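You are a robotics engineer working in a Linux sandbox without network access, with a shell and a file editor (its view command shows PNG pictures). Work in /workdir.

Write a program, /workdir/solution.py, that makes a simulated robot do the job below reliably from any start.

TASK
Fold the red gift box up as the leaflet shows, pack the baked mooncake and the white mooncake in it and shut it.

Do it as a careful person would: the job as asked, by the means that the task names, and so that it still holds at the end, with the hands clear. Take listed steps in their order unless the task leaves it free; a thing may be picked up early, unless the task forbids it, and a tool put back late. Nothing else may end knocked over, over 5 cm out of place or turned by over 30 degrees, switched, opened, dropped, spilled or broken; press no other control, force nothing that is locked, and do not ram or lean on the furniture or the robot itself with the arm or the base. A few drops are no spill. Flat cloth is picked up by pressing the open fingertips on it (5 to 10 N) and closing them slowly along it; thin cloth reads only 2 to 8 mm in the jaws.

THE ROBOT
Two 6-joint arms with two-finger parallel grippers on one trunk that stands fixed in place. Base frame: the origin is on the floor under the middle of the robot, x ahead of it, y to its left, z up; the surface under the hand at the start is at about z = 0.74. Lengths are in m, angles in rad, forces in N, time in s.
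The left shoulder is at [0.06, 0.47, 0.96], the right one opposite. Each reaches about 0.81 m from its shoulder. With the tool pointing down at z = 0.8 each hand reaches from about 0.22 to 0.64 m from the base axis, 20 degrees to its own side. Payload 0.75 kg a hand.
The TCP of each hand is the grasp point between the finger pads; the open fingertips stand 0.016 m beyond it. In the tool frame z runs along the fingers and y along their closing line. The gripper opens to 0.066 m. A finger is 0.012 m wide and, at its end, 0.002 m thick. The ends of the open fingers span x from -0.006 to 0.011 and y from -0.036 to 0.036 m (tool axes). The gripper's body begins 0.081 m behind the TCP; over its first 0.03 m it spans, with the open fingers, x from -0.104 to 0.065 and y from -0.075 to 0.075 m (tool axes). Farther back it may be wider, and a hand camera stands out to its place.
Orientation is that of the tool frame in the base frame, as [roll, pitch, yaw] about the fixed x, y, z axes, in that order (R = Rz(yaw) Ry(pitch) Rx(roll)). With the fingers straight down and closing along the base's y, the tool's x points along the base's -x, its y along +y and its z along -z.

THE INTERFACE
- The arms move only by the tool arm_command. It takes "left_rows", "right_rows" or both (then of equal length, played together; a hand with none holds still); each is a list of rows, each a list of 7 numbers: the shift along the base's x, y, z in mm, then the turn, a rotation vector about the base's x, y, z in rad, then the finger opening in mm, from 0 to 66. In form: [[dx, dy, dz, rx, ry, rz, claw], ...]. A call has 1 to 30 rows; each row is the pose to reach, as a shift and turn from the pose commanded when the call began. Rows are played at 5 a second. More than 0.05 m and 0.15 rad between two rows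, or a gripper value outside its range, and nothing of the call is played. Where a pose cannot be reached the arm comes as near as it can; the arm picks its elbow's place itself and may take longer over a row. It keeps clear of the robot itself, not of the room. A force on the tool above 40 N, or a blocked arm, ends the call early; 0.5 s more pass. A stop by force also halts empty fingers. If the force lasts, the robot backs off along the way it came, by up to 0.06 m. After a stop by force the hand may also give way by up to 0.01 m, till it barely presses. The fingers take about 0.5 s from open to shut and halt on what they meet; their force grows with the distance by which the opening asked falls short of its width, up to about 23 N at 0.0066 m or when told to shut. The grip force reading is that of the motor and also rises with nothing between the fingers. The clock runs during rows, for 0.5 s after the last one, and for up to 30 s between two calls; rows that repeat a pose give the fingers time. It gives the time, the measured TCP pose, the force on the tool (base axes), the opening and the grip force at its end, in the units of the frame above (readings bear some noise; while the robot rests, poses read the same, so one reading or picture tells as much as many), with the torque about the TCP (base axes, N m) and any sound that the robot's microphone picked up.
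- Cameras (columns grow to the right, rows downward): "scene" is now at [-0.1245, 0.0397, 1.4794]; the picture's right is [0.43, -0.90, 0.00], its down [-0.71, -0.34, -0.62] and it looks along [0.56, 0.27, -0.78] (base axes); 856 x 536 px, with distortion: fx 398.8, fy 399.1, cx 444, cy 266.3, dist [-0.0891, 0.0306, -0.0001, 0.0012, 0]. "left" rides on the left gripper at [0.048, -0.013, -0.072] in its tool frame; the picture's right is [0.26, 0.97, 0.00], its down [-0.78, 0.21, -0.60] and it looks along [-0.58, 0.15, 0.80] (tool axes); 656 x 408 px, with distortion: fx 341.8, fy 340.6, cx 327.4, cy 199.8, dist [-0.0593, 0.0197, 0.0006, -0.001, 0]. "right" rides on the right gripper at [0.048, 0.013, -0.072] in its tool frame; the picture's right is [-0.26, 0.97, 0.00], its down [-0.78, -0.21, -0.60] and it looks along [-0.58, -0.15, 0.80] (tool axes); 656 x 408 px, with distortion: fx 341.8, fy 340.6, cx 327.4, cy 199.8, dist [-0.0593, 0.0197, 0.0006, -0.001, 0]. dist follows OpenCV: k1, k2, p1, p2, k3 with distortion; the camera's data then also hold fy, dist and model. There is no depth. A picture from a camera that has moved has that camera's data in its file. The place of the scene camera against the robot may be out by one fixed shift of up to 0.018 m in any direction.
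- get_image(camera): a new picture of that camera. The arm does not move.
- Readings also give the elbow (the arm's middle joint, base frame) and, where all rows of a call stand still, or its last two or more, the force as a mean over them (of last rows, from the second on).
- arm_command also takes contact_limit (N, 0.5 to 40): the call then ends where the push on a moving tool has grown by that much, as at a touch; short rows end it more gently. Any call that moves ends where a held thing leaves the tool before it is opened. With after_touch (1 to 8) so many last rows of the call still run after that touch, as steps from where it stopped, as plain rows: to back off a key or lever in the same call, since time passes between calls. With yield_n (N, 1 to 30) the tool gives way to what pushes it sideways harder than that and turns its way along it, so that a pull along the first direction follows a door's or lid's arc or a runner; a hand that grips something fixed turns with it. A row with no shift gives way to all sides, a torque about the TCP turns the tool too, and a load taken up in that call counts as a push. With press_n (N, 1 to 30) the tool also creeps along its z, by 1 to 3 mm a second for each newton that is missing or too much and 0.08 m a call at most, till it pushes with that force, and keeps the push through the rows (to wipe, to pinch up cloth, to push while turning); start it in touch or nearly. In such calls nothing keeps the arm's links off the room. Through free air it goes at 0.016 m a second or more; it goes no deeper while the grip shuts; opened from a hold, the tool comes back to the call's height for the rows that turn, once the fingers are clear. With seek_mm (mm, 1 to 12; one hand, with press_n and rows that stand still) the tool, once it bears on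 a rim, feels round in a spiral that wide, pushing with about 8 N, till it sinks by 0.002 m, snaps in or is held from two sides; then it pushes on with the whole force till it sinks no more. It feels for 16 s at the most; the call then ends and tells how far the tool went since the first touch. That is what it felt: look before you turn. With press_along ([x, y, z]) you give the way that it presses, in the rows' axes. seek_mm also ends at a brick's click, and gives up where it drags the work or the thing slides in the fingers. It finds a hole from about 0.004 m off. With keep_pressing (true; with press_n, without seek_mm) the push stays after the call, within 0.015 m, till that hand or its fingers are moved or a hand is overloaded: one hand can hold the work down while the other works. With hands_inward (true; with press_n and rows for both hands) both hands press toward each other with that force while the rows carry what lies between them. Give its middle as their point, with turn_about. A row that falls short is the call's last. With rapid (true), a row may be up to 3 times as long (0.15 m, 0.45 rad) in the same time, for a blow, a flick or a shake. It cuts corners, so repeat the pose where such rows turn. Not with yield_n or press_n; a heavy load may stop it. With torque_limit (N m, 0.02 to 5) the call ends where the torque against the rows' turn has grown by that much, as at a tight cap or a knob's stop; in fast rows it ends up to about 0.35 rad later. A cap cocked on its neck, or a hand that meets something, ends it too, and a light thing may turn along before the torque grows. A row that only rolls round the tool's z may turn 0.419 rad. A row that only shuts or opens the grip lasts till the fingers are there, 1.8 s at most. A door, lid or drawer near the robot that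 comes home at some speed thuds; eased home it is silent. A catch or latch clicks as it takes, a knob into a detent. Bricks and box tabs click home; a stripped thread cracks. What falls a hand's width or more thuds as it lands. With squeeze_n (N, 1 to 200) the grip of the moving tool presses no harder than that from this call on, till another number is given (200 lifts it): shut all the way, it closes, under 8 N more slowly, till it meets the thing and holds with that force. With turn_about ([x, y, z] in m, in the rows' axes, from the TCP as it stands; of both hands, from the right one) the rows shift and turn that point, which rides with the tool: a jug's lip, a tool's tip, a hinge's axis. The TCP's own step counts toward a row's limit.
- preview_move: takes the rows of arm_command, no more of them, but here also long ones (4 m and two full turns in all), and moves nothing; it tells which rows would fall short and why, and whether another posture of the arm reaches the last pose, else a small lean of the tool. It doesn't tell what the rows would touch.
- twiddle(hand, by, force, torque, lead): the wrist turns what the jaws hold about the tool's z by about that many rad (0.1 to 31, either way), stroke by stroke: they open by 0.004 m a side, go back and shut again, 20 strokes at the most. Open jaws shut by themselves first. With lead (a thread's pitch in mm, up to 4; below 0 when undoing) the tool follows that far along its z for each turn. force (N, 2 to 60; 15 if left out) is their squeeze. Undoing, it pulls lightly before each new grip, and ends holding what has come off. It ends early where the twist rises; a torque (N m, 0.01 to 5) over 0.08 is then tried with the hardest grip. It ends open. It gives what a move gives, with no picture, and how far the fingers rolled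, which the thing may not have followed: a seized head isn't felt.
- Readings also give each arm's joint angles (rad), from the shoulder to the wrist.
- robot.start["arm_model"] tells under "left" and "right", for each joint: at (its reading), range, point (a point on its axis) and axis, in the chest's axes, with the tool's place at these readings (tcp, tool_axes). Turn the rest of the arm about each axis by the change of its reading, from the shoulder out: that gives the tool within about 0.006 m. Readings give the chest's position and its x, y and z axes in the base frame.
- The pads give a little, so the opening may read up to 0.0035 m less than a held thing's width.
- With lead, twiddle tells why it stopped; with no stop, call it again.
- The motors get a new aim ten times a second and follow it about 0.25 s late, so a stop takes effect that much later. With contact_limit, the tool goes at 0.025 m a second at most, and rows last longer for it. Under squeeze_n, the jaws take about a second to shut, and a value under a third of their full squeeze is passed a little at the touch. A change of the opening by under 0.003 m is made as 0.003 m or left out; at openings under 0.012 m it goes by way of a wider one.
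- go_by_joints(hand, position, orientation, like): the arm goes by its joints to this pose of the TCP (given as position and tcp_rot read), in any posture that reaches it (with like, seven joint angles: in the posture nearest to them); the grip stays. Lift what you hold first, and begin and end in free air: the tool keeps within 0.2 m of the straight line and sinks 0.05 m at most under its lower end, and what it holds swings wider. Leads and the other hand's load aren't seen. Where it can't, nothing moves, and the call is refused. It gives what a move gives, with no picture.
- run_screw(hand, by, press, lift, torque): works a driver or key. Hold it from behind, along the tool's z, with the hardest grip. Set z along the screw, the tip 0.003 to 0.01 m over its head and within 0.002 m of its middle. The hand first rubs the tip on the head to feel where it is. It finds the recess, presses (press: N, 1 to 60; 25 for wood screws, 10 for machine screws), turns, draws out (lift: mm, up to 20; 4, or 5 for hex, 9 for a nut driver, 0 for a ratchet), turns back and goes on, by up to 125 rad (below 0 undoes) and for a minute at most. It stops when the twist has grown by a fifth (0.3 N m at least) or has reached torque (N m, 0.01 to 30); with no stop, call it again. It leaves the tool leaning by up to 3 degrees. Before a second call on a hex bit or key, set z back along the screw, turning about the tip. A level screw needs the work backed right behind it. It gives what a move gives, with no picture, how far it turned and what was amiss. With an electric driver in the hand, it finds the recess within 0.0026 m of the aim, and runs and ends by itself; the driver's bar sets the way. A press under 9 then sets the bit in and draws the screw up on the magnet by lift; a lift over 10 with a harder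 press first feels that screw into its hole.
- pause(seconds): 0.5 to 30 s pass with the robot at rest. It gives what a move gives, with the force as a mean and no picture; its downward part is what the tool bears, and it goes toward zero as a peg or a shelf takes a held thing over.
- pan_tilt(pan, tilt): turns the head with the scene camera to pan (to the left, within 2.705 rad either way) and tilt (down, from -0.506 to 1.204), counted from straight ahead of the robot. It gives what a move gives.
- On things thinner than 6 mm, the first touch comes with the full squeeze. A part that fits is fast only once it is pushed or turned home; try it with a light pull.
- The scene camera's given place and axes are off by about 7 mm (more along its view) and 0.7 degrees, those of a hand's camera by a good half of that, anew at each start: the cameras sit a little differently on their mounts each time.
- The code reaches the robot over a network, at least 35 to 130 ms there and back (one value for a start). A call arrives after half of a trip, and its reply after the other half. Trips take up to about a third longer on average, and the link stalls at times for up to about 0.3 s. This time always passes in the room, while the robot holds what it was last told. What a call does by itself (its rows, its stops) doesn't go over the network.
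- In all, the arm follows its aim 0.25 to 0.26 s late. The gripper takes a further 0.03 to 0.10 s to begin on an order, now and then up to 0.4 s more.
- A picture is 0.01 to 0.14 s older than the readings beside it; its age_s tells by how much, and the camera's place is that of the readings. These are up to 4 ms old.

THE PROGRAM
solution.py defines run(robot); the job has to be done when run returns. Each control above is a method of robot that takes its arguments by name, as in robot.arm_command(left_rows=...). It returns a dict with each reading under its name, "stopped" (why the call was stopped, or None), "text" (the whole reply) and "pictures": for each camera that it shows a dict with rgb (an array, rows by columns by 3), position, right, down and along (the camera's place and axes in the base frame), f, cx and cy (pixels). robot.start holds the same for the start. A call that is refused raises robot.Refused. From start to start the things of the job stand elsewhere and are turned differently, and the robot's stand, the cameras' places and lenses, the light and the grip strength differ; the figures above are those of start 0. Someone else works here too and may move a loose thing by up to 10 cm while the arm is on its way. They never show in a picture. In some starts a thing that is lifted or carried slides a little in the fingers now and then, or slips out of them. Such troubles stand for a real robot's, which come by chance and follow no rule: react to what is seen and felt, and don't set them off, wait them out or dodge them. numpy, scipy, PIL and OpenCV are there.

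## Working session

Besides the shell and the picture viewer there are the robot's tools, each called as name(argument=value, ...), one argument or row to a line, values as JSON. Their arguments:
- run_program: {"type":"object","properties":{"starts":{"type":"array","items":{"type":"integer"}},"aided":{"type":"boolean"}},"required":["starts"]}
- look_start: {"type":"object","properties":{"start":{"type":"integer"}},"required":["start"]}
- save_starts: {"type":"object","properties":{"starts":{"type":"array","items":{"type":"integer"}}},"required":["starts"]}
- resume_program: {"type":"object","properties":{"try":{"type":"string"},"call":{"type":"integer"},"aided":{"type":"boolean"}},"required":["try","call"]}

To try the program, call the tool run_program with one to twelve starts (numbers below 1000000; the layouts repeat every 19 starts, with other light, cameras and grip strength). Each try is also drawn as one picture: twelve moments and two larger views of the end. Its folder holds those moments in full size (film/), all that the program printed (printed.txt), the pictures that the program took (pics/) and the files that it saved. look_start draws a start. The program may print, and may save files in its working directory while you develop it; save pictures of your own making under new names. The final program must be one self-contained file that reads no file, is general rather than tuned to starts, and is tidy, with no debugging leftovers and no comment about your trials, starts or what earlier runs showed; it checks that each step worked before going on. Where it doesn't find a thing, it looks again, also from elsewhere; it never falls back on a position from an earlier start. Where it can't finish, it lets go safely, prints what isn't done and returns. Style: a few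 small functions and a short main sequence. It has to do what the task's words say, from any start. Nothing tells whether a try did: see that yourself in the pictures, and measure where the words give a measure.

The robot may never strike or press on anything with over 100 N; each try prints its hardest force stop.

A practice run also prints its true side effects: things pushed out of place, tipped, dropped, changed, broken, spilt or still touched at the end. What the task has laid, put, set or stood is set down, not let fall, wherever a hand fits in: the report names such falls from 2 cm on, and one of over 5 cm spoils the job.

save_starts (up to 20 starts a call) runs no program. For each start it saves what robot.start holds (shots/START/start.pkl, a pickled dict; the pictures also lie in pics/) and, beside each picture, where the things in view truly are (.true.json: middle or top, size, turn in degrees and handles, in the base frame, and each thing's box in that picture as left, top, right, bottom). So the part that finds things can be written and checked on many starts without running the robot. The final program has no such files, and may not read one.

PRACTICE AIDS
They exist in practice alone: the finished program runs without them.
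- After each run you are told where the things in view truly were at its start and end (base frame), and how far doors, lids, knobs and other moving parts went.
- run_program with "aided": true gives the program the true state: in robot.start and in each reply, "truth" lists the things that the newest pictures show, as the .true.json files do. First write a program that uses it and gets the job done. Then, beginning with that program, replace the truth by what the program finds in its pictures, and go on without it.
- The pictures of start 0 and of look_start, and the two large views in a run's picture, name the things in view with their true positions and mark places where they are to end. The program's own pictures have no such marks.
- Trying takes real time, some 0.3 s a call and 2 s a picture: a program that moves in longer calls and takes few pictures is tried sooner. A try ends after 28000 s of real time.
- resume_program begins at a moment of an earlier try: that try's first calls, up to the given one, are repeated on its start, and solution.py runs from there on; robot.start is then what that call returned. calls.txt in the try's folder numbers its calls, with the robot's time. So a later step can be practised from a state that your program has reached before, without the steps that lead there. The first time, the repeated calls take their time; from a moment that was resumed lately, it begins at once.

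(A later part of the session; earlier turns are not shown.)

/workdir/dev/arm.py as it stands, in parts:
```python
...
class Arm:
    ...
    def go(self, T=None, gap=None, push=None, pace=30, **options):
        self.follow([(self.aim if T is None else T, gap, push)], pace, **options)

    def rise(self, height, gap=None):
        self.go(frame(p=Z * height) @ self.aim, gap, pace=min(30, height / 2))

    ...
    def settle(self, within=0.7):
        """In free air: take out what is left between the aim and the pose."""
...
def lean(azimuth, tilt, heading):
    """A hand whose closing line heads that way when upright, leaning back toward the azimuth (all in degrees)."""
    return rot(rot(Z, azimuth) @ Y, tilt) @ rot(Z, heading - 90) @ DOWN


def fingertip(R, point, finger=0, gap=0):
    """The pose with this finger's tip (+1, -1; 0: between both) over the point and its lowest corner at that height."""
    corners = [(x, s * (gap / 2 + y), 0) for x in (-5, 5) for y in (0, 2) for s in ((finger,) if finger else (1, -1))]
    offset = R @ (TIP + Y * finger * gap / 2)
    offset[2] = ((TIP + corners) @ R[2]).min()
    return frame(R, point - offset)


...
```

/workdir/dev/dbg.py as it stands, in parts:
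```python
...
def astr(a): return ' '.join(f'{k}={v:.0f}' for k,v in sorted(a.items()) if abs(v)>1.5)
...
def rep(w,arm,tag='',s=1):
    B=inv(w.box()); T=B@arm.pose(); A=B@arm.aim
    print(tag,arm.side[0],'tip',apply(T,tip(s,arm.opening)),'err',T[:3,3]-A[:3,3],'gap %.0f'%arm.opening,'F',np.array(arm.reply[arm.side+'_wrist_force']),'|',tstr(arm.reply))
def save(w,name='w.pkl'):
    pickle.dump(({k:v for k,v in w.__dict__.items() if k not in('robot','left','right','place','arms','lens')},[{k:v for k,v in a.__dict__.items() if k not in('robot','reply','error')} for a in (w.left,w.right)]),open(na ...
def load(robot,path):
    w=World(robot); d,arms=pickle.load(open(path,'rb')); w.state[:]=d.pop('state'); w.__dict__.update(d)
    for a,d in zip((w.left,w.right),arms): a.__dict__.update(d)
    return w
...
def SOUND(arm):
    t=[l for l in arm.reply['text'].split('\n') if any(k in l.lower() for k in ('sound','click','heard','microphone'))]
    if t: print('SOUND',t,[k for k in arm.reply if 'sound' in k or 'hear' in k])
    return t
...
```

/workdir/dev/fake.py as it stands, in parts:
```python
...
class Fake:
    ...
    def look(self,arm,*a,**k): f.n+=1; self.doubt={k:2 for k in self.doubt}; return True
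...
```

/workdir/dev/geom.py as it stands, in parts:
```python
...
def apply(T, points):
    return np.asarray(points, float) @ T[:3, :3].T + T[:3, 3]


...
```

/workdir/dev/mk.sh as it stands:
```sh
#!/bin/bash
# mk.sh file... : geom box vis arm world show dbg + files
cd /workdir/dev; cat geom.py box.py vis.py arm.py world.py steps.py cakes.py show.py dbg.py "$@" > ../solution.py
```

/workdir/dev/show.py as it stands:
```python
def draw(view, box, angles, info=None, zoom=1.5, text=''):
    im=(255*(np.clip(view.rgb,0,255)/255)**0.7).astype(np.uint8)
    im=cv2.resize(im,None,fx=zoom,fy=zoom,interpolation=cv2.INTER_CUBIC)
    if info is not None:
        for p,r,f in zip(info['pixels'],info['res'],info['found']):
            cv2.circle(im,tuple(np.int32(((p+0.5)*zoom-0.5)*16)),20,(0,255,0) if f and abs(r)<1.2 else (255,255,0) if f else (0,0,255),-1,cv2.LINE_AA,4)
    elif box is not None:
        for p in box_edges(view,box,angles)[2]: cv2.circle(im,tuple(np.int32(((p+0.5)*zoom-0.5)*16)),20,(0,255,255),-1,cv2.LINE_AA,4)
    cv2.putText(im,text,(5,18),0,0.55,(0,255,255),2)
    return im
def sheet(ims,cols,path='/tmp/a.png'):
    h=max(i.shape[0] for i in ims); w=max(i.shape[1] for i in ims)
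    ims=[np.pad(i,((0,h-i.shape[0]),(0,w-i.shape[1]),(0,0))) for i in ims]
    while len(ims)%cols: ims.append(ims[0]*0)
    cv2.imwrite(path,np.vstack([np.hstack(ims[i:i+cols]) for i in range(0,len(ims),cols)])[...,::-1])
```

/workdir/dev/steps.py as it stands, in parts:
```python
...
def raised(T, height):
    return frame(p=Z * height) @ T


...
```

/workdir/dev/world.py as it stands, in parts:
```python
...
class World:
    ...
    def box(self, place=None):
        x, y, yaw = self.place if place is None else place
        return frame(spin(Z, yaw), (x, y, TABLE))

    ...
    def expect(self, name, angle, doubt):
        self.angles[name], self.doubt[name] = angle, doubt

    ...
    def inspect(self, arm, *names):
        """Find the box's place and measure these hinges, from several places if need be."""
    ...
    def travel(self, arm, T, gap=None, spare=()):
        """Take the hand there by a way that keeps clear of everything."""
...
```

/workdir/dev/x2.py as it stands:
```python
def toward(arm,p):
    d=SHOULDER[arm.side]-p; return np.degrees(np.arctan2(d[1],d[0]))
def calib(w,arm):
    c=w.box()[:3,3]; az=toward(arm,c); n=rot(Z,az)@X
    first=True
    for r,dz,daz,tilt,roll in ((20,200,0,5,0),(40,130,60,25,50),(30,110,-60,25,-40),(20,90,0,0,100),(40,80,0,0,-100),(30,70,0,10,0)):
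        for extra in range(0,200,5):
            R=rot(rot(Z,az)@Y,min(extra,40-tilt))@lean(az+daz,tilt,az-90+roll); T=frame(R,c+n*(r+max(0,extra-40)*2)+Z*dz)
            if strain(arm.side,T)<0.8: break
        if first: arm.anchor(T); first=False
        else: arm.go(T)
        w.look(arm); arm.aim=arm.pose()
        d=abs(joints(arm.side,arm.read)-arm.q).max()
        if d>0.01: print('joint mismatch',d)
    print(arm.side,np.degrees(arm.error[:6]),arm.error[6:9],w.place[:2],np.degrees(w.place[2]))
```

resume_program(
  try="062_start16",
  call=541,
  aided=true,
)

```text
start 16: the program ran to its end; ended at 824 s after 10 calls; force stops 0; side effects: gift box is still touched; picture: runs/063_start16/film.png
truly, at the start (base frame, m): red gift box middle [0.441, 0.205, 0.741], turned -12.0 degrees; baked mooncake middle [0.414, -0.09, 0.755], turned -27.0 degrees; red gift box inside top [0.441, 0.207, 0.743], turned -12.0 degrees; white mooncake middle [0.461, -0.22, 0.755], turned -89.0 degrees; red gift box left front ear middle [0.32, 0.152, 0.741], turned to -0.0 degrees (shut 90.0, open 0.0); red gift box left side middle [0.336, 0.228, 0.741], turned to -0.0 degrees (shut 90.0, open 0.0); red gift box front wall middle [0.425, 0.13, 0.741], turned to -0.0 degrees (shut 90.0, open 0.0); red gift box wall top middle [0.419, 0.102, 0.741], turned to -0.0 degrees (shut 90.0, open 0.0); red gift box inner wall middle [0.413, 0.074, 0.741], turned to -0.0 degrees (shut 90.0, open 0.0); red gift box left back ear middle [0.353, 0.303, 0.741], turned to 0.0 degrees (shut 90.0, open 0.0); red gift box back wall middle [0.457, 0.281, 0.741], turned to -0.0 degrees (shut 90.0, open 0.0); red gift box left lid wing middle [0.381, 0.373, 0.741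], turned to 0.0 degrees (shut 90.0, open 0.0); red gift box right front ear middle [0.529, 0.107, 0.741], turned to -0.0 degrees (shut 90.0, open 0.0); red gift box right side middle [0.546, 0.183, 0.741], turned to -0.0 degrees (shut 90.0, open 0.0); red gift box lid middle [0.473, 0.351, 0.741], turned to -0.0 degrees (shut 90.0, open 0.0); red gift box right back ear middle [0.562, 0.258, 0.741], turned to 0.0 degrees (shut 90.0, open 0.0)
truly, at the end (base frame, m): red gift box middle [0.408, 0.054, 0.741], turned 4.0 degrees; baked mooncake middle [0.537, -0.177, 0.755], turned -27.0 degrees; red gift box inside top [0.408, 0.056, 0.743], turned 4.0 degrees; white mooncake middle [0.461, -0.22, 0.755], turned -89.0 degrees; red gift box wall top middle [0.411, 0.006, 0.794], turned to 69.6 degrees (shut 90.0, open 0.0); red gift box back wall middle [0.402, 0.131, 0.742], turned to 0.4 degrees (shut 90.0, open 0.0); red gift box right back ear middle [0.457, 0.105, 0.766], turned to 92.6 degrees (shut 90.0, open 0.0); red gift box inner wall middle [0.411, 0.01, 0.77], turned to 108.5 degrees (shut 90.0, open 0.0); red gift box front wall middle [0.412, 0.003, 0.767], turned to 89.8 degrees (shut 90.0, open 0.0); red gift box left back ear middle [0.352, 0.099, 0.766], turned to 89.6 degrees (shut 90.0, open 0.0); red gift box left front ear middle [0.36, 0.002, 0.766], turned to 89.6 degrees (shut 90.0, open 0.0); red gift box right front ear middle [0.463, 0.01, 0.766], turned to 89.6 degrees (shut 90.0, open 0.0); red gift box right side middle [0.488, 0.06, 0.767], turned to 91.3 degrees (shut 90.0, open 0.0); red gift box left side middle [0.327, 0.048, 0.767], turned to 91.1 degrees (shut 90.0, open 0.0); red gift box lid middle [0.397, 0.203, 0.742],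 turned to -0.1 degrees (shut 90.0, open 0.0); red gift box left lid wing middle [0.302, 0.198, 0.742], turned to 0.1 degrees (shut 90.0, open 0.0)
truly, parts that move: red gift box left front ear turns from 90 (shut) to 0 (open) degrees: -0 at the start, -0 to 95.7 on the way, 89.6 at the end; red gift box left side turns from 90 (shut) to 0 (open) degrees: -0 at the start, -0 to 91.1 on the way, 91.1 at the end; red gift box front wall turns from 90 (shut) to 0 (open) degrees: -0 at the start, -0 to 90.7 on the way, 89.8 at the end; red gift box wall top turns from 90 (shut) to 0 (open) degrees: -0 at the start, -0 to 97.9 on the way, 69.6 at the end; red gift box inner wall turns from 90 (shut) to 0 (open) degrees: -0 at the start, -0 to 109.3 on the way, 108.5 at the end; red gift box left back ear turns from 90 (shut) to 0 (open) degrees: 0 at the start, 0 to 89.7 on the way, 89.6 at the end; red gift box back wall turns from 90 (shut) to 0 (open) degrees: -0 at the start, -0 to 0.7 on the way, 0.4 at the end; red gift box left lid wing turns from 90 (shut) to 0 (open) degrees: 0 at the start, 0 to 0.1 on the way, 0.1 at the end
0 r tip [  0.9 -34.   24.4] err [0.8 5.1 6. ] gap 19 F [1.9 5.  0.8] | bear+=93 bear-=90 fear+=90 fear-=90 front=89 inner=66 side+=91 side-=91 top=95 box [406.  53. 742.] 4 t0
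down r tip [ -2.  -22.6   2.7] err [-1.9 -0.5 -3.1] gap 31 F [ -6.9 -11.7   7.4] | bear+=93 bear-=90 fear+=90 fear-=90 front=89 inner=58 side+=91 side-=91 top=96 box [406.  53. 741.] 4 t0
level r tip [ -1.6 -22.2   4.4] err [-1.5  0.  -2.4] gap 31 F [ 1.9  4.2 -2.3] | bear+=93 bear-=90 fear+=90 fear-=90 front=89 inner=60 side+=91 side-=91 top=95 box [406.  53. 742.] 4 t1
sq 10 r tip [ -0.4 -26.7   3.2] err [-0.3 -1.7 -4. ] gap 26 F [ 7.  10.4 -0.2] | bear+=93 bear-=90 fear+=90 fear-=90 front=89 inner=65 side+=91 side-=91 top=95 box [407.  54. 742.] 4 t0
sq 13 r tip [ -0.7 -29.6   4.3] err [-0.7 -1.  -3. ] gap 23 F [1.1 2.4 0.3] | bear+=93 bear-=90 fear+=90 fear-=90 front=89 inner=75 side+=91 side-=91 top=88 box [407.  54. 742.] 4 t1
sq 16 r tip [ -0.4 -33.8   4.6] err [-0.3 -1.6 -2.8] gap 19 F [ 7.2 10.7 -0.1] | bear+=93 bear-=90 fear+=90 fear-=90 front=89 inner=89 side+=91 side-=91 top=79 box [407.  54. 742.] 4 t1
sq 19 r tip [ -0.  -38.3   4.4] err [ 0.  -1.5 -2.9] gap 14 F [0.6 2.6 1.1] | bear+=93 bear-=90 fear+=90 fear-=90 front=89 inner=102 side+=91 side-=91 top=71 box [407.  54. 742.] 4 t1
sq 23 r tip [  0.9 -43.4   3.7] err [ 1.  -1.4 -3.6] gap 8 F [ 7.1 11.1 -1.2] | bear+=93 bear-=90 fear+=90 fear-=90 front=90 inner=109 side+=91 side-=91 top=71 box [408.  54. 741.] 4 t0
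dn r tip [  1.4 -43.1   3.8] err [ 1.3  1.5 -2. ] gap 8 F [ 7.7 11.5 -0.2] | bear+=93 bear-=90 fear+=90 fear-=90 front=90 inner=109 side+=91 side-=91 top=71 box [408.  54. 741.] 4 t0
open r tip [  2.1 -21.9  10.6] err [2.1 0.9 1.8] gap 30 F [ -6.6 -10.1   1.9] | bear+=93 bear-=90 fear+=90 fear-=90 front=90 inner=108 side+=91 side-=91 top=70 box [408.  54. 741.] 4 t0
free r tip [-0.1 -5.4 64.3] err [ 0.1 -0.4 -4.5] gap 66 F [-0.1 -0.4 -3.5] | bear+=93 bear-=90 fear+=90 fear-=90 front=90 inner=108 side+=91 side-=91 top=70 box [408.  54. 741.] 4 t0
```

```bash
cd /workdir; cat > dev/e36.py <<'E'
def run(robot):
    w=load(robot,'/workdir/runs/063_start16/w.pkl'); a=w.left; b=w.right
    for k,v in (('front',90),('top',70),('inner',108),('side+',90),('side-',90),('fear+',90),('fear-',90)): w.expect(k,v,2)
    print(b.robot.start['text'][-600:])
    w.look(b)
    p=apply(w.box(),(0,-45.5,55))
    R=lean(-110,20,4)
    w.travel(b,raised(fingertip(R,p),15),0); b.settle()
    for force in (0,5,10,15,22,30):
        b.go(fingertip(R,p),0,-force*Z,pace=5); rep(w,b,'F %d'%force); SOUND(b)
    b.rise(50,66); rep(w,b,'free')
    for k,v in (('top',90),('inner',90)): w.expect(k,v,3)
    a.rise(60,66); w.inspect(b); print(astr(w.angles))
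    save(w)
E
dev/mk.sh x2.py e36.py; python3 dev/fake.py | tail -3; tail -1 runs/063_start16/calls.txt
```

```text
free r tip [ 37.3 -46.5 121.2] err [ 4.5 -0.4  9.3] gap 66 F [ 0.1 -0.1 -0.1] | 
bear+=92 bear-=91 fear+=90 fear-=90 front=90 inner=90 side+=90 side-=90 top=90
sim 15.8 calls 15 cpu 0.08847904205322266
551 823.6 s arm_command
```

resume_program(
  try="063_start16",
  call=551,
  aided=true,
)

```text
start 16: the program crashed; ended at 876 s after 25 calls; force stops 0; side effects: none; picture: runs/064_start16/film.png
truly, at the start (base frame, m): red gift box middle [0.441, 0.205, 0.741], turned -12.0 degrees; baked mooncake middle [0.414, -0.09, 0.755], turned -27.0 degrees; red gift box inside top [0.441, 0.207, 0.743], turned -12.0 degrees; white mooncake middle [0.461, -0.22, 0.755], turned -89.0 degrees; red gift box left front ear middle [0.32, 0.152, 0.741], turned to -0.0 degrees (shut 90.0, open 0.0); red gift box left side middle [0.336, 0.228, 0.741], turned to -0.0 degrees (shut 90.0, open 0.0); red gift box front wall middle [0.425, 0.13, 0.741], turned to -0.0 degrees (shut 90.0, open 0.0); red gift box wall top middle [0.419, 0.102, 0.741], turned to -0.0 degrees (shut 90.0, open 0.0); red gift box inner wall middle [0.413, 0.074, 0.741], turned to -0.0 degrees (shut 90.0, open 0.0); red gift box left back ear middle [0.353, 0.303, 0.741], turned to 0.0 degrees (shut 90.0, open 0.0); red gift box back wall middle [0.457, 0.281, 0.741], turned to -0.0 degrees (shut 90.0, open 0.0); red gift box left lid wing middle [0.381, 0.373, 0.741], turned to 0.0 degrees (shut 90.0, open 0.0); red gift box right front ear middle [0.529, 0.107, 0.741], turned to -0.0 degrees (shut 90.0, open 0.0); red gift box right side middle [0.546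, 0.183, 0.741], turned to -0.0 degrees (shut 90.0, open 0.0); red gift box lid middle [0.473, 0.351, 0.741], turned to -0.0 degrees (shut 90.0, open 0.0); red gift box right back ear middle [0.562, 0.258, 0.741], turned to 0.0 degrees (shut 90.0, open 0.0)
truly, at the end (base frame, m): red gift box middle [0.397, 0.043, 0.742], turned 6.0 degrees; baked mooncake middle [0.537, -0.177, 0.755], turned -27.0 degrees; red gift box inside top [0.397, 0.045, 0.743], turned 6.0 degrees; white mooncake middle [0.461, -0.22, 0.755], turned -89.0 degrees; red gift box right back ear middle [0.448, 0.095, 0.77], turned to 93.0 degrees (shut 90.0, open 0.0); red gift box back wall middle [0.39, 0.12, 0.742], turned to -0.3 degrees (shut 90.0, open 0.0); red gift box left side middle [0.315, 0.034, 0.767], turned to 86.3 degrees (shut 90.0, open 0.0); red gift box left back ear middle [0.338, 0.089, 0.769], turned to 83.3 degrees (shut 90.0, open 0.0); red gift box left front ear middle [0.349, -0.012, 0.769], turned to 86.3 degrees (shut 90.0, open 0.0); red gift box right side middle [0.481, 0.051, 0.767], turned to 85.3 degrees (shut 90.0, open 0.0); red gift box inner wall middle [0.403, -0.014, 0.794], turned to 62.0 degrees (shut 90.0, open 0.0); red gift box lid middle [0.382, 0.191, 0.742], turned to 0.0 degrees (shut 90.0, open 0.0); red gift box wall top middle [0.406, -0.039, 0.785], turned to 52.9 degrees (shut 90.0, open 0.0); red gift box front wall middle [0.404, -0.024, 0.762], turned to 51.4 degrees (shut 90.0, open 0.0); red gift box right lid wing middle [0.476, 0.203, 0.742], turned to 0.2 degrees (shut 90.0, open 0.0); red gift box left lid wing middle [0.288, 0.184, 0.742], turned to 0.1 degrees (shut 90.0, open 0.0)
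truly, parts that move: red gift box left front ear turns from 90 (shut) to 0 (open) degrees: -0 at the start, -0 to 86.3 on the way, 86.3 at the end; red gift box left side turns from 90 (shut) to 0 (open) degrees: -0 at the start, -0 to 91.1 on the way, 86.3 at the end; red gift box front wall turns from 90 (shut) to 0 (open) degrees: -0 at the start, -0 to 90 on the way, 51.4 at the end; red gift box wall top turns from 90 (shut) to 0 (open) degrees: -0 at the start, -0 to 95.9 on the way, 52.9 at the end; red gift box inner wall turns from 90 (shut) to 0 (open) degrees: -0 at the start, -0 to 109.3 on the way, 62 at the end; red gift box left back ear turns from 90 (shut) to 0 (open) degrees: 0 at the start, 0 to 89.7 on the way, 83.3 at the end; red gift box back wall turns from 90 (shut) to 0 (open) degrees: -0 at the start, -0.3 to 0.7 on the way, -0.3 at the end; red gift box left lid wing turns from 90 (shut) to 0 (open) degrees: 0 at the start, 0 to 0.1 on the way, 0.1 at the end
-=91 fear+=90 fear-=90 front=90 inner=109 side+=89 side-=90 top=69
F 0 r tip [  0.8 -43.1  61.8] err [0.7 2.3 4.9] gap 0 F [1.1 0.7 2.7] | bear+=93 bear-=90 front=90 inner=108 side+=91 side-=91 top=70 box [408.  54. 741.] 4 t0
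F 5 r tip [ -1.2 -44.9  56.4] err [-1.2  0.6 -0.4] gap 0 F [0.9 1.  2.5] | bear+=93 bear-=90 front=90 inner=108 side+=91 side-=91 top=70 box [408.  54. 741.] 4 t0
F 10 r tip [ -1.4 -45.1  55.4] err [-1.3  0.5 -1.4] gap 0 F [1.9 1.1 7.9] | bear+=93 bear-=90 front=90 inner=108 side+=91 side-=91 top=70 box [408.  54. 741.] 4 t0
F 15 r tip [ -0.8 -45.   55.5] err [-0.7  0.6 -1.3] gap 0 F [-1.7 -2.4  8.5] | bear+=93 bear-=90 front=90 inner=108 side+=91 side-=91 top=70 box [408.  54. 741.] 4 t0
F 22 r tip [ -1.2 -45.   55.4] err [-1.1  0.6 -1.4] gap 0 F [-1.  -2.4 12.3] | bear+=93 bear-=90 front=90 inner=108 side+=91 side-=91 top=70 box [408.  54. 741.] 4 t0
F 30 r tip [ -0.8 -45.1  55.4] err [-0.7  0.4 -1.4] gap 0 F [ 1.6  1.9 18.8] | bear+=93 bear-=90 front=90 inner=108 side+=91 side-=91 top=70 box [408.  54. 741.] 4 t0
free r tip [ 33.3 -45.1 111.1] err [ 0.6  1.  -0.3] gap 66 F [ 0.1 -0.2 -3.5] | bear+=93 bear-=90 front=90 inner=108 side+=91 side-=91 top=70 box [407.  54. 741.] 4 t0
look 2 r n 38 share 0.17 step [-0.1  0.1  0. ] [-0.  0. -0.] bear+=94 bear-=91 fear+=90 fear-=90 front=91 inner=90 side+=89 side-=90 top=90
look 3 r n 111 share 0.15 step [-0.1  0.9  0.6] [-0.1  0.1 -0.1] bear+=94 bear-=92 fear+=90 fear-=90 front=94 inner=90 side+=93 side-=91 top=89
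look 4 r n 178 share 0.37 step [-10.1   5.8  -2.6] [ 0.6  0.3 -1.3] bear+=94 bear-=90 fear+=90 fear-=90 front=92 inner=95 side+=89 side-=93 top=94
look 5 r n 111 share 0.20 step [ 3.9 -5.7 -5.5] [ 0.1  2.1 -2.4] bear+=94 bear-=92 fear+=90 fear-=90 front=92 inner=90 side+=86 side-=92 top=90
look 6 r n 261 share 0.49 step [-13.1   1.1  -9.7] [ 0.8  1.2 -1.2] bear+=94 bear-=90 fear+=90 fear-=90 front=91 inner=90 side+=86 side-=88 top=90
Traceback (most recent call last):
  File "solution.py", line 1209, in run
    a.rise(60,66); w.inspect(b); print(astr(w.angles))
                   ~~~~~~~~~^^^
  File "solution.py", line 666, in inspect
    raise Trouble(f"cannot make out the box's {' and '.join(names) or 'place'}")
<run_path>.Trouble: cannot make out the box's place
```

```bash
cd /workdir; ls; ls dev; wc -l dev/*.py; ls runs | tail -5
```

```text
dev
pics
runs
shots
solution.py
start0
arm.py
base0.py
base1.py
base2.py
box.py
cakes.py
dbg.py
e1.py
e10.py
e11.py
e12.py
e13.py
e14.py
e15.py
e16.py
e17.py
e18.py
e19.py
e2.py
e20.py
e21.py
e22.py
e23.py
e24.py
e25.py
e26.py
e27.py
e28.py
e29.py
e3.py
e30.py
e31.py
e32.py
e33.py
e34.py
e35.py
e36.py
e4.py
e5.py
e6.py
e7.py
e8.py
e9.py
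fake.py
fitlag.py
geo.py
geom.py
k.py
kin.py
looks.py
mk.sh
mont.py
old
plot.py
show.py
steps.py
trueposes.json
util.py
vis.py
world.py
x1.py
x2.py
   207 dev/arm.py
    31 dev/base0.py
    45 dev/base1.py
    46 dev/base2.py
   112 dev/box.py
    35 dev/cakes.py
    47 dev/dbg.py
    18 dev/e1.py
    22 dev/e10.py
    25 dev/e11.py
     2 dev/e12.py
    24 dev/e13.py
    20 dev/e14.py
    30 dev/e15.py
    24 dev/e16.py
    22 dev/e17.py
    18 dev/e18.py
    44 dev/e19.py
    21 dev/e2.py
    21 dev/e20.py
    16 dev/e21.py
    28 dev/e22.py
    22 dev/e23.py
     6 dev/e24.py
    28 dev/e25.py
     6 dev/e26.py
    13 dev/e27.py
     5 dev/e28.py
    19 dev/e29.py
    26 dev/e3.py
    30 dev/e30.py
    30 dev/e31.py
     8 dev/e32.py
     5 dev/e33.py
    12 dev/e34.py
    13 dev/e35.py
    14 dev/e36.py
    18 dev/e4.py
     9 dev/e5.py
    30 dev/e6.py
    30 dev/e7.py
    33 dev/e8.py
    35 dev/e9.py
    39 dev/fake.py
    31 dev/fitlag.py
    28 dev/geo.py
    47 dev/geom.py
    25 dev/k.py
    18 dev/kin.py
     8 dev/looks.py
    14 dev/mont.py
    19 dev/plot.py
    15 dev/show.py
   354 dev/steps.py
    16 dev/util.py
   187 dev/vis.py
   177 dev/world.py
    47 dev/x1.py
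    15 dev/x2.py
  2290 total
060_start16
061_start16
062_start16
063_start16
064_start16
```

```bash
cd /workdir/dev; cat geom.py box.py arm.py
```

```text
import re
from itertools import product
from types import SimpleNamespace

import cv2
import numpy as np
import scipy.linalg
from scipy.spatial import cKDTree
from scipy.spatial.transform import Rotation

X, Y, Z = np.eye(3)
TABLE = 740.0                      # all lengths are in mm


def unit(v):
    v = np.asarray(v, float)
    return v / np.linalg.norm(v)


def rot(axis, degrees):
    return cv2.Rodrigues(unit(axis) * np.radians(degrees))[0]


def rotvec(R):
    return Rotation.from_matrix(R).as_rotvec()


def frame(R=np.eye(3), p=(0, 0, 0)):
    T = np.eye(4)
    T[:3, :3], T[:3, 3] = R, p
    return T


def about(point, R):
    return frame(R, point - R @ point)


def nudge(point, step):
    """A shift step[:3] with a turn step[3:] about the point."""
    return frame(p=step[:3]) @ about(point, cv2.Rodrigues(np.array(step[3:], float))[0])


def apply(T, points):
    return np.asarray(points, float) @ T[:3, :3].T + T[:3, 3]


inv = np.linalg.inv

# ---------------------------------------------------------------- the box
# Box frame: origin on the table under the middle of the bottom, y toward the lid.
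CARD = 2.9


def mirrored(half):
    return half + [(-x, y) for x, y in reversed(half)]


def make_panels():
    """name: (parent, point on the hinge, direction away from the hinge, outline), lying flat."""
    panels = {
        'bottom': (None, (0, 0), (0, 1), mirrored([(81.5, -51.6), (81.5, 51.6)])),
        'front': ('bottom', (0, -51.6), (0, -1), mirrored([(82.7, -102.8), (82.7, -56), (81, -51.6)])),
        'top': ('front', (0, -102.8), (0, -1), mirrored([(78.5, -109.6), (78.5, -102.8)])),
        'inner': ('top', (0, -109.6), (0, -1), mirrored(
            [(27.5, -157.8), (30, -160.8), (60, -160.8), (62.5, -157.8), (76.2, -157.8), (78.5, -109.6)])),
        'back': ('bottom', (0, 51.6), (0, 1), mirrored([(80.9, 51.6), (80.9, 102.6)])),
        'lid': ('back', (0, 102.6), (0, 1), mirrored([(76.9, 102.6), (76.9, 195.6)])),
        'flap': ('lid', (0, 195.6), (0, 1), mirrored([(71.5, 195.6), (60, 237.7)])),
    }
    for s, mark in ((1, '+'), (-1, '-')):
        for name, parent, hinge, away, outline in (
                ('side', 'bottom', (81.5, 0), (1, 0), [(81.5, -48.2), (132, -48.2), (132, 48.2), (81.5, 48.2)]),
                ('fear', 'side' + mark, (106, -48.2), (0, -1),
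                 [(84.3, -48.2), (84.3, -107.3), (120, -107.3), (130.2, -87), (130.2, -48.2)]),
                ('bear', 'side' + mark, (106, 48.2), (0, 1),
                 [(130.2, 48.2), (130.2, 87), (119.5, 106.4), (84, 106.4), (84, 48.2)]),
                ('wing', 'lid', (76.9, 164.5), (1, 0),
                 [(76.9, 108.5), (84, 109.5), (92, 115), (101, 124), (108, 135), (119, 157), (119, 172), (76.9, 189.5)])):
            panels[name + mark] = (parent, (s * hinge[0], hinge[1]), (s * away[0], away[1]),
                                   [(s * x, y) for x, y in outline][::s])
    return panels


PANELS = make_panels()
SLOTS = [[(s * x, y) for x, y in ((26, -47.2), (26, -42.3), (63, -42.3), (63, -47.2))][::s] for s in (1, -1)]


def fold(angles):
    """The frame of each panel in the box frame, at these hinge angles."""
    frames = {}
    for name, (parent, hinge, away, _) in PANELS.items():
        turn = rot(np.cross((*away, 0), Z), angles.get(name, 0))
        frames[name] = frames.get(parent, np.eye(4)) @ about(np.array((*hinge, CARD / 2)), turn)
    return frames


def family(names):
    """These panels and all that hang on them."""
    names = list(names)
    for name, (parent, *_) in PANELS.items():
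        names += [name] * (parent in names)
    return names


def make_outline():
    """Points along all edges: panel, place, outward normal, and the crease on which each lies."""
    rows = []
    for name, (_, _, _, outline) in PANELS.items():
        for loop in [outline] + (SLOTS if name == 'bottom' else []):
            for a, b in zip(np.array(loop), np.roll(loop, -1, 0)):
                count = int(np.linalg.norm(b - a) / 3)
                normal = np.cross((*unit(b - a), 0), Z) if count else None
                for point in np.linspace(a, b, count + 2)[1:-1]:
                    crease = [n for n, (parent, hinge, away, _) in PANELS.items() if parent and name in (n, parent)
                              and abs(np.dot(point - hinge, away)) < 0.1]
                    rows.append((name, (*point, CARD / 2), normal, crease[0] if crease else ''))
    return [np.array(column) for column in zip(*rows)]


def make_chart():
    """Which panel covers each square millimetre of the flat blank."""
    chart = np.full((500, 500), -1, np.int32)
    for i, (_, _, _, outline) in enumerate(PANELS.values()):
        cv2.fillPoly(chart, [np.int32(np.round(outline)) + 250], i)
    return chart


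OUTLINE, CHART = make_outline(), make_chart()


def hidden(points, eye, frames):
    """Which of these points (box frame) lie behind a panel."""
    behind = np.zeros(len(points), bool)
    for i, T in enumerate(frames.values()):
        p, e = apply(inv(T), points) - Z * CARD / 2, apply(inv(T), eye) - Z * CARD / 2
        share = p[:, 2] / (p[:, 2] - e[2] + 1e-9)
        hit = np.clip(p + share[:, None] * (e - p) + 250.5, 0, 499).astype(int)
        behind |= (share > 0) & (share < 1) & (abs(p[:, 2]) > 0.2) & (CHART[hit[:, 1], hit[:, 0]] == i)
    return behind


def visible_edges(eye, angles):
    """The edge points seen from the eye: their panels, places and normals in the panels' own frames."""
    names, points, normals, creases = OUTLINE
    frames, points = fold(angles), points.copy()
    keep = np.array([not c or angles.get(c, 0) > 40 for c in creases])
    for name, T in frames.items():
        sight = apply(inv(T), eye) - points[names == name]
        points[names == name, 2] += CARD / 2 * np.sign(sight[:, 2])
        keep[names == name] &= abs(sight[:, 2]) > 0.12 * np.linalg.norm(sight, axis=1)
    keep &= ~hidden(carry(frames, names, points), eye, frames)
    return names[keep], points[keep], normals[keep]


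def carry(frames, names, points):
    placed = np.empty_like(points)
    for name, T in frames.items():
        placed[names == name] = apply(T, points[names == name])
    return placed

# ---------------------------------------------------------------- the arms
SHOULDER = {'left': np.array([60., 470, 960]), 'right': np.array([60., -470, 960])}
UPPER, FOREARM, HAND = np.array([59.55, 0, 300]), 300.0, 199.8
PLAY = np.array([4.8, 10.4, 7.8, 2, 2, 4]) / 1000          # rad that friction holds each joint back
GIVE = np.array([4, 2.6, 2.65, 11, 7, 20]) / 1000          # rad that it gives for each N m
DOWN = np.diag([-1., 1, -1])
TIP = np.array([3.7, 0, 16.3])                             # between the fingertips, in the tool's frame


class Trouble(Exception):
    """A step did not go as planned."""


def spin(axis, angle):
    return cv2.Rodrigues(axis * angle)[0]


def chain(side, q):
    """The tool's frame, and a point on each joint's axis and that axis."""
    waist = spin(Z, q[0])
    upper = waist @ spin(Y, q[1])
    fore = upper @ spin(Y, q[2])
    rolled = fore @ spin(Z, q[3])
    tool = rolled @ spin(Y, q[4]) @ spin(Z, q[5])
    shoulder = SHOULDER[side]
    elbow = shoulder + upper @ UPPER
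    wrist = elbow + fore[:, 2] * FOREARM
    return (frame(tool, wrist + tool[:, 2] * HAND), np.array([shoulder, shoulder, elbow, wrist, wrist, wrist]),
            np.array([Z, waist[:, 1], waist[:, 1], fore[:, 2], rolled[:, 1], tool[:, 2]]))


def joints(side, T):
    """The joint angles that put the tool there."""
    x, y, z = T[:3, 3] - T[:3, 2] * HAND - SHOULDER[side]
    upper, offset, out = np.linalg.norm(UPPER), np.arctan2(UPPER[0], UPPER[2]), np.hypot(x, y)
    bend = np.arccos(np.clip((out ** 2 + z ** 2 - upper ** 2 - FOREARM ** 2) / (2 * upper * FOREARM), -1, 1))
    q = [np.arctan2(y, x), np.arctan2(out, z) - np.arctan2(FOREARM * np.sin(bend), upper + FOREARM * np.cos(bend))
         - offset, bend + offset]
    M = (spin(Z, q[0]) @ spin(Y, q[1] + q[2])).T @ T[:3, :3]
    return np.array(q + [np.arctan2(M[1, 2], M[0, 2]), np.arccos(np.clip(M[2, 2], -1, 1)), np.arctan2(M[2, 1], -M[2, 0])])


def strain(side, T):
    """How near this pose takes the arm to its limits; from 1 on it is out of bounds."""
    _, shoulder, elbow, roll, pitch, turn = np.degrees(joints(side, T))
    return max((95 - elbow) / 55, (elbow - 120) / 40, (shoulder - 30) / 36, (abs(roll) - 70) / 60,
               (45 - pitch) / 30, (pitch - 90) / 30, (abs(turn) - 120) / 45, 0)


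def give(side, q, push):
    """How far the joints give under the arm's own weight and while the fingertips push with this force."""
    tool, points, axes = chain(side, q)
    torque = np.zeros(6)
    for force, place, count in ((-7.8 * Z, points[1:3].mean(0), 2), (-7.8 * Z, points[2:4].mean(0), 3),
                                (-8.8 * Z, apply(tool, (-10, 0, -110)), 6), (-push, apply(tool, TIP), 6)):
        torque[:count] += (axes * np.cross(place - points, force / 1000)).sum(1)[:count]
    return GIVE * torque


def between(side, A, B, share):
    """On the straight way from A to B, turned as the joints would turn it."""
    a, b = joints(side, A), joints(side, B)
    turn = rotvec(B[:3, :3] @ A[:3, :3].T)
    direct = np.linalg.norm(turn) < 0.3 and abs(a - b).max() < 1
    R = spin(turn, share) @ A[:3, :3] if direct else chain(side, a + (b - a) * share)[0][:3, :3]
    return frame(R, A[:3, 3] + (B[:3, 3] - A[:3, 3]) * share)


def apart(A, B):
    """Distance and angle (degrees) between two frames."""
    return np.linalg.norm(A[:3, 3] - B[:3, 3]), np.degrees(np.linalg.norm(rotvec(A[:3, :3] @ B[:3, :3].T)))


def wrapped(angle):
    return (angle + np.pi) % (2 * np.pi) - np.pi


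class Arm:
    """One arm, driven in true poses: its errors of reading, its sag and its friction are allowed for."""
    MIDDLE = np.array([400, 150, TABLE])

    def __init__(self, robot, side):
        self.robot, self.side = robot, side
        self.signs = np.array([-1, 1, 1, -1, 1, -1]) if side == 'left' else np.ones(6)
        self.error = np.zeros(12)          # of the six joints; shift and turn of the whole arm
        self.laden = False                 # whether it carries a cake
        self.mount = None                  # the tool in the camera's frame
        self.take(robot.start)
        self.command, self.aim, self.gap = self.read, self.read, round(self.opening)
        self.lead, self.trim, self.push = np.zeros(6), np.zeros(3), np.zeros(3)

    def take(self, reply):
        self.read = frame(Rotation.from_euler('xyz', reply[self.side + '_tcp_rot']).as_matrix(),
                          np.array(reply[self.side + '_position']) * 1000)
        self.q = np.delete(reply[self.side + '_joint angles'], 2) * self.signs
        self.q[:3] = joints(self.side, self.read)[:3]
        self.opening = reply[self.side + '_finger_gap'] * 1000
        self.reply = reply

    def pose(self, error=None):
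        error = self.error if error is None else error
        return nudge(self.MIDDLE, error[6:]) @ chain(self.side, self.q + error[:6])[0]

    def motors(self, T):
        return joints(self.side, inv(nudge(self.MIDDLE, self.error[6:])) @ T) - self.error[:6]

    def anchor(self, T):
        """Go there by the joints, which also makes the commanded pose known."""
        q = self.motors(T)
        self.aim, self.lead, self.push = T, np.zeros(6), np.zeros(3)
        self.command = chain(self.side, q - give(self.side, q, self.push))[0]
        self.take(self.robot.go_by_joints(
            hand=self.side, position=(self.command[:3, 3] / 1000).tolist(), like=np.insert(q * self.signs, 2, 0).tolist(),
            orientation=Rotation.from_matrix(self.command[:3, :3]).as_euler('xyz').tolist()))

    def rows(self, steps):
        """Rows for these (pose, opening, push) steps, which become the arm's aim."""
        start, before, rows = self.command, self.motors(self.aim), []
        for self.aim, self.gap, self.push in steps:
            q = self.motors(frame(p=self.trim) @ self.aim)
            self.lead = np.clip(self.lead + 10 * wrapped(self.motors(self.aim) - before), -PLAY, PLAY)
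            before = self.motors(self.aim)
            self.command = chain(self.side, q + self.lead - give(self.side, q, self.push))[0]
            rows.append([*map(float, self.command[:3, 3] - start[:3, 3]),
                         *map(float, rotvec(self.command[:3, :3] @ start[:3, :3].T)), float(np.clip(self.gap, 0, 66))])
        return rows

    def steps(self, path, pace):
        """The waypoints (pose[, opening[, push]]) cut into steps of at most pace mm."""
        steps, (A, a, f) = [], (self.aim, self.gap, self.push)
        for B, b, g in ((*point, None, None)[:3] for point in path):
            b, g = a if b is None else b, np.zeros(3) if g is None else g
            turn = sum(apart(between(self.side, A, B, i / 4), between(self.side, A, B, (i + 1) / 4))[1] for i in range(4))
            count = int(max(apart(A, B)[0] + np.linalg.norm(g - f), turn * max(pace / 6.5, 1.2), abs(b - a) / 2) / pace) + 1
            steps += [(between(self.side, A, B, s), a + (b - a) * s, f + (g - f) * s) for s in np.arange(1, count + 1) / count]
            A, a, f = B, b, g
        return steps

    def follow(self, path, pace=8, **options):
        steps = self.steps(path, pace)
        while steps:
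            self.take(self.robot.arm_command(**{self.side + '_rows': self.rows(steps[:30])}, **options))
            why = self.reply['stopped'] or 'out of reach' * ('out of reach' in self.reply['text'])
            if why:
                self.command, self.aim, self.lead, self.push = self.read, self.pose(), np.zeros(6), np.zeros(3)
                if 'left the tool' not in why or self.laden:
                    raise Trouble(f'the {self.side} arm stopped short: {why}')
                print('   (left the tool)',why[:30])
            steps = self.steps(steps[int(re.search(r'row (\d+)', why + ' row 30')[1]):], pace * 2) if why else steps[30:]

    def go(self, T=None, gap=None, push=None, pace=30, **options):
        self.follow([(self.aim if T is None else T, gap, push)], pace, **options)

    def rise(self, height, gap=None):
        self.go(frame(p=Z * height) @ self.aim, gap, pace=min(30, height / 2))

    def insist(self, direction, most):
        """Push harder along this direction, with at most so many N, until the hand has got to its aim."""
        for _ in range(5):
            miss = (self.aim[:3, 3] - self.pose()[:3, 3]) @ direction
            more = min(0.9 * miss, most - self.push @ direction)
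            if more < 1:
                break
            self.go(push=self.push + more * direction, pace=4)
        return miss

    def settle(self, within=0.7):
        """In free air: take out what is left between the aim and the pose."""
        for _ in range(4):
            aim, miss = self.aim, self.aim[:3, 3] - self.pose()[:3, 3]
            if not within < np.linalg.norm(miss) < 8:
                break
            self.trim = np.clip(self.trim + 0.4 * miss, -4, 4)
            self.aim = self.pose()
            self.go(aim)


def lean(azimuth, tilt, heading):
    """A hand whose closing line heads that way when upright, leaning back toward the azimuth (all in degrees)."""
    return rot(rot(Z, azimuth) @ Y, tilt) @ rot(Z, heading - 90) @ DOWN


def fingertip(R, point, finger=0, gap=0):
    """The pose with this finger's tip (+1, -1; 0: between both) over the point and its lowest corner at that height."""
    corners = [(x, s * (gap / 2 + y), 0) for x in (-5, 5) for y in (0, 2) for s in ((finger,) if finger else (1, -1))]
    offset = R @ (TIP + Y * finger * gap / 2)
    offset[2] = ((TIP + corners) @ R[2]).min()
    return frame(R, point - offset)


def block(*spans):
    """Points on a grid that fills these (from, to) spans."""
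    axes = [np.linspace(a, b, int(abs(b - a) / 16) + 2) for a, b in spans]
    return np.stack(np.meshgrid(*axes), -1).reshape(-1, 3)


BODY = np.vstack([block((-22, 22), (-75, 75), (-69, -100)), block((45, 65), (-25, 25), (-68, -100)),
                  block((-108, -22), (-22, 22), (-89, -124)), block((-30, 30), (-32, 32), (-115, -215))])
FINGER = np.array([(x, y, TIP[2] - d) for d in np.arange(0, 85, 6) for x in (-1.3 - 0.345 * d, 3.7, 8.75 + 0.2 * d)
                   for y in (0.09 * d, 2 + 0.46 * d)])


def hull(T, gap, pad=0):
    """Points on the hand; its body may be padded."""
    body = BODY + pad * np.sign(BODY - (0, 0, -100))
    return apply(T, np.vstack([body] + [(FINGER + Y * gap / 2) * (1, s, 1) for s in (1, -1)]))
```

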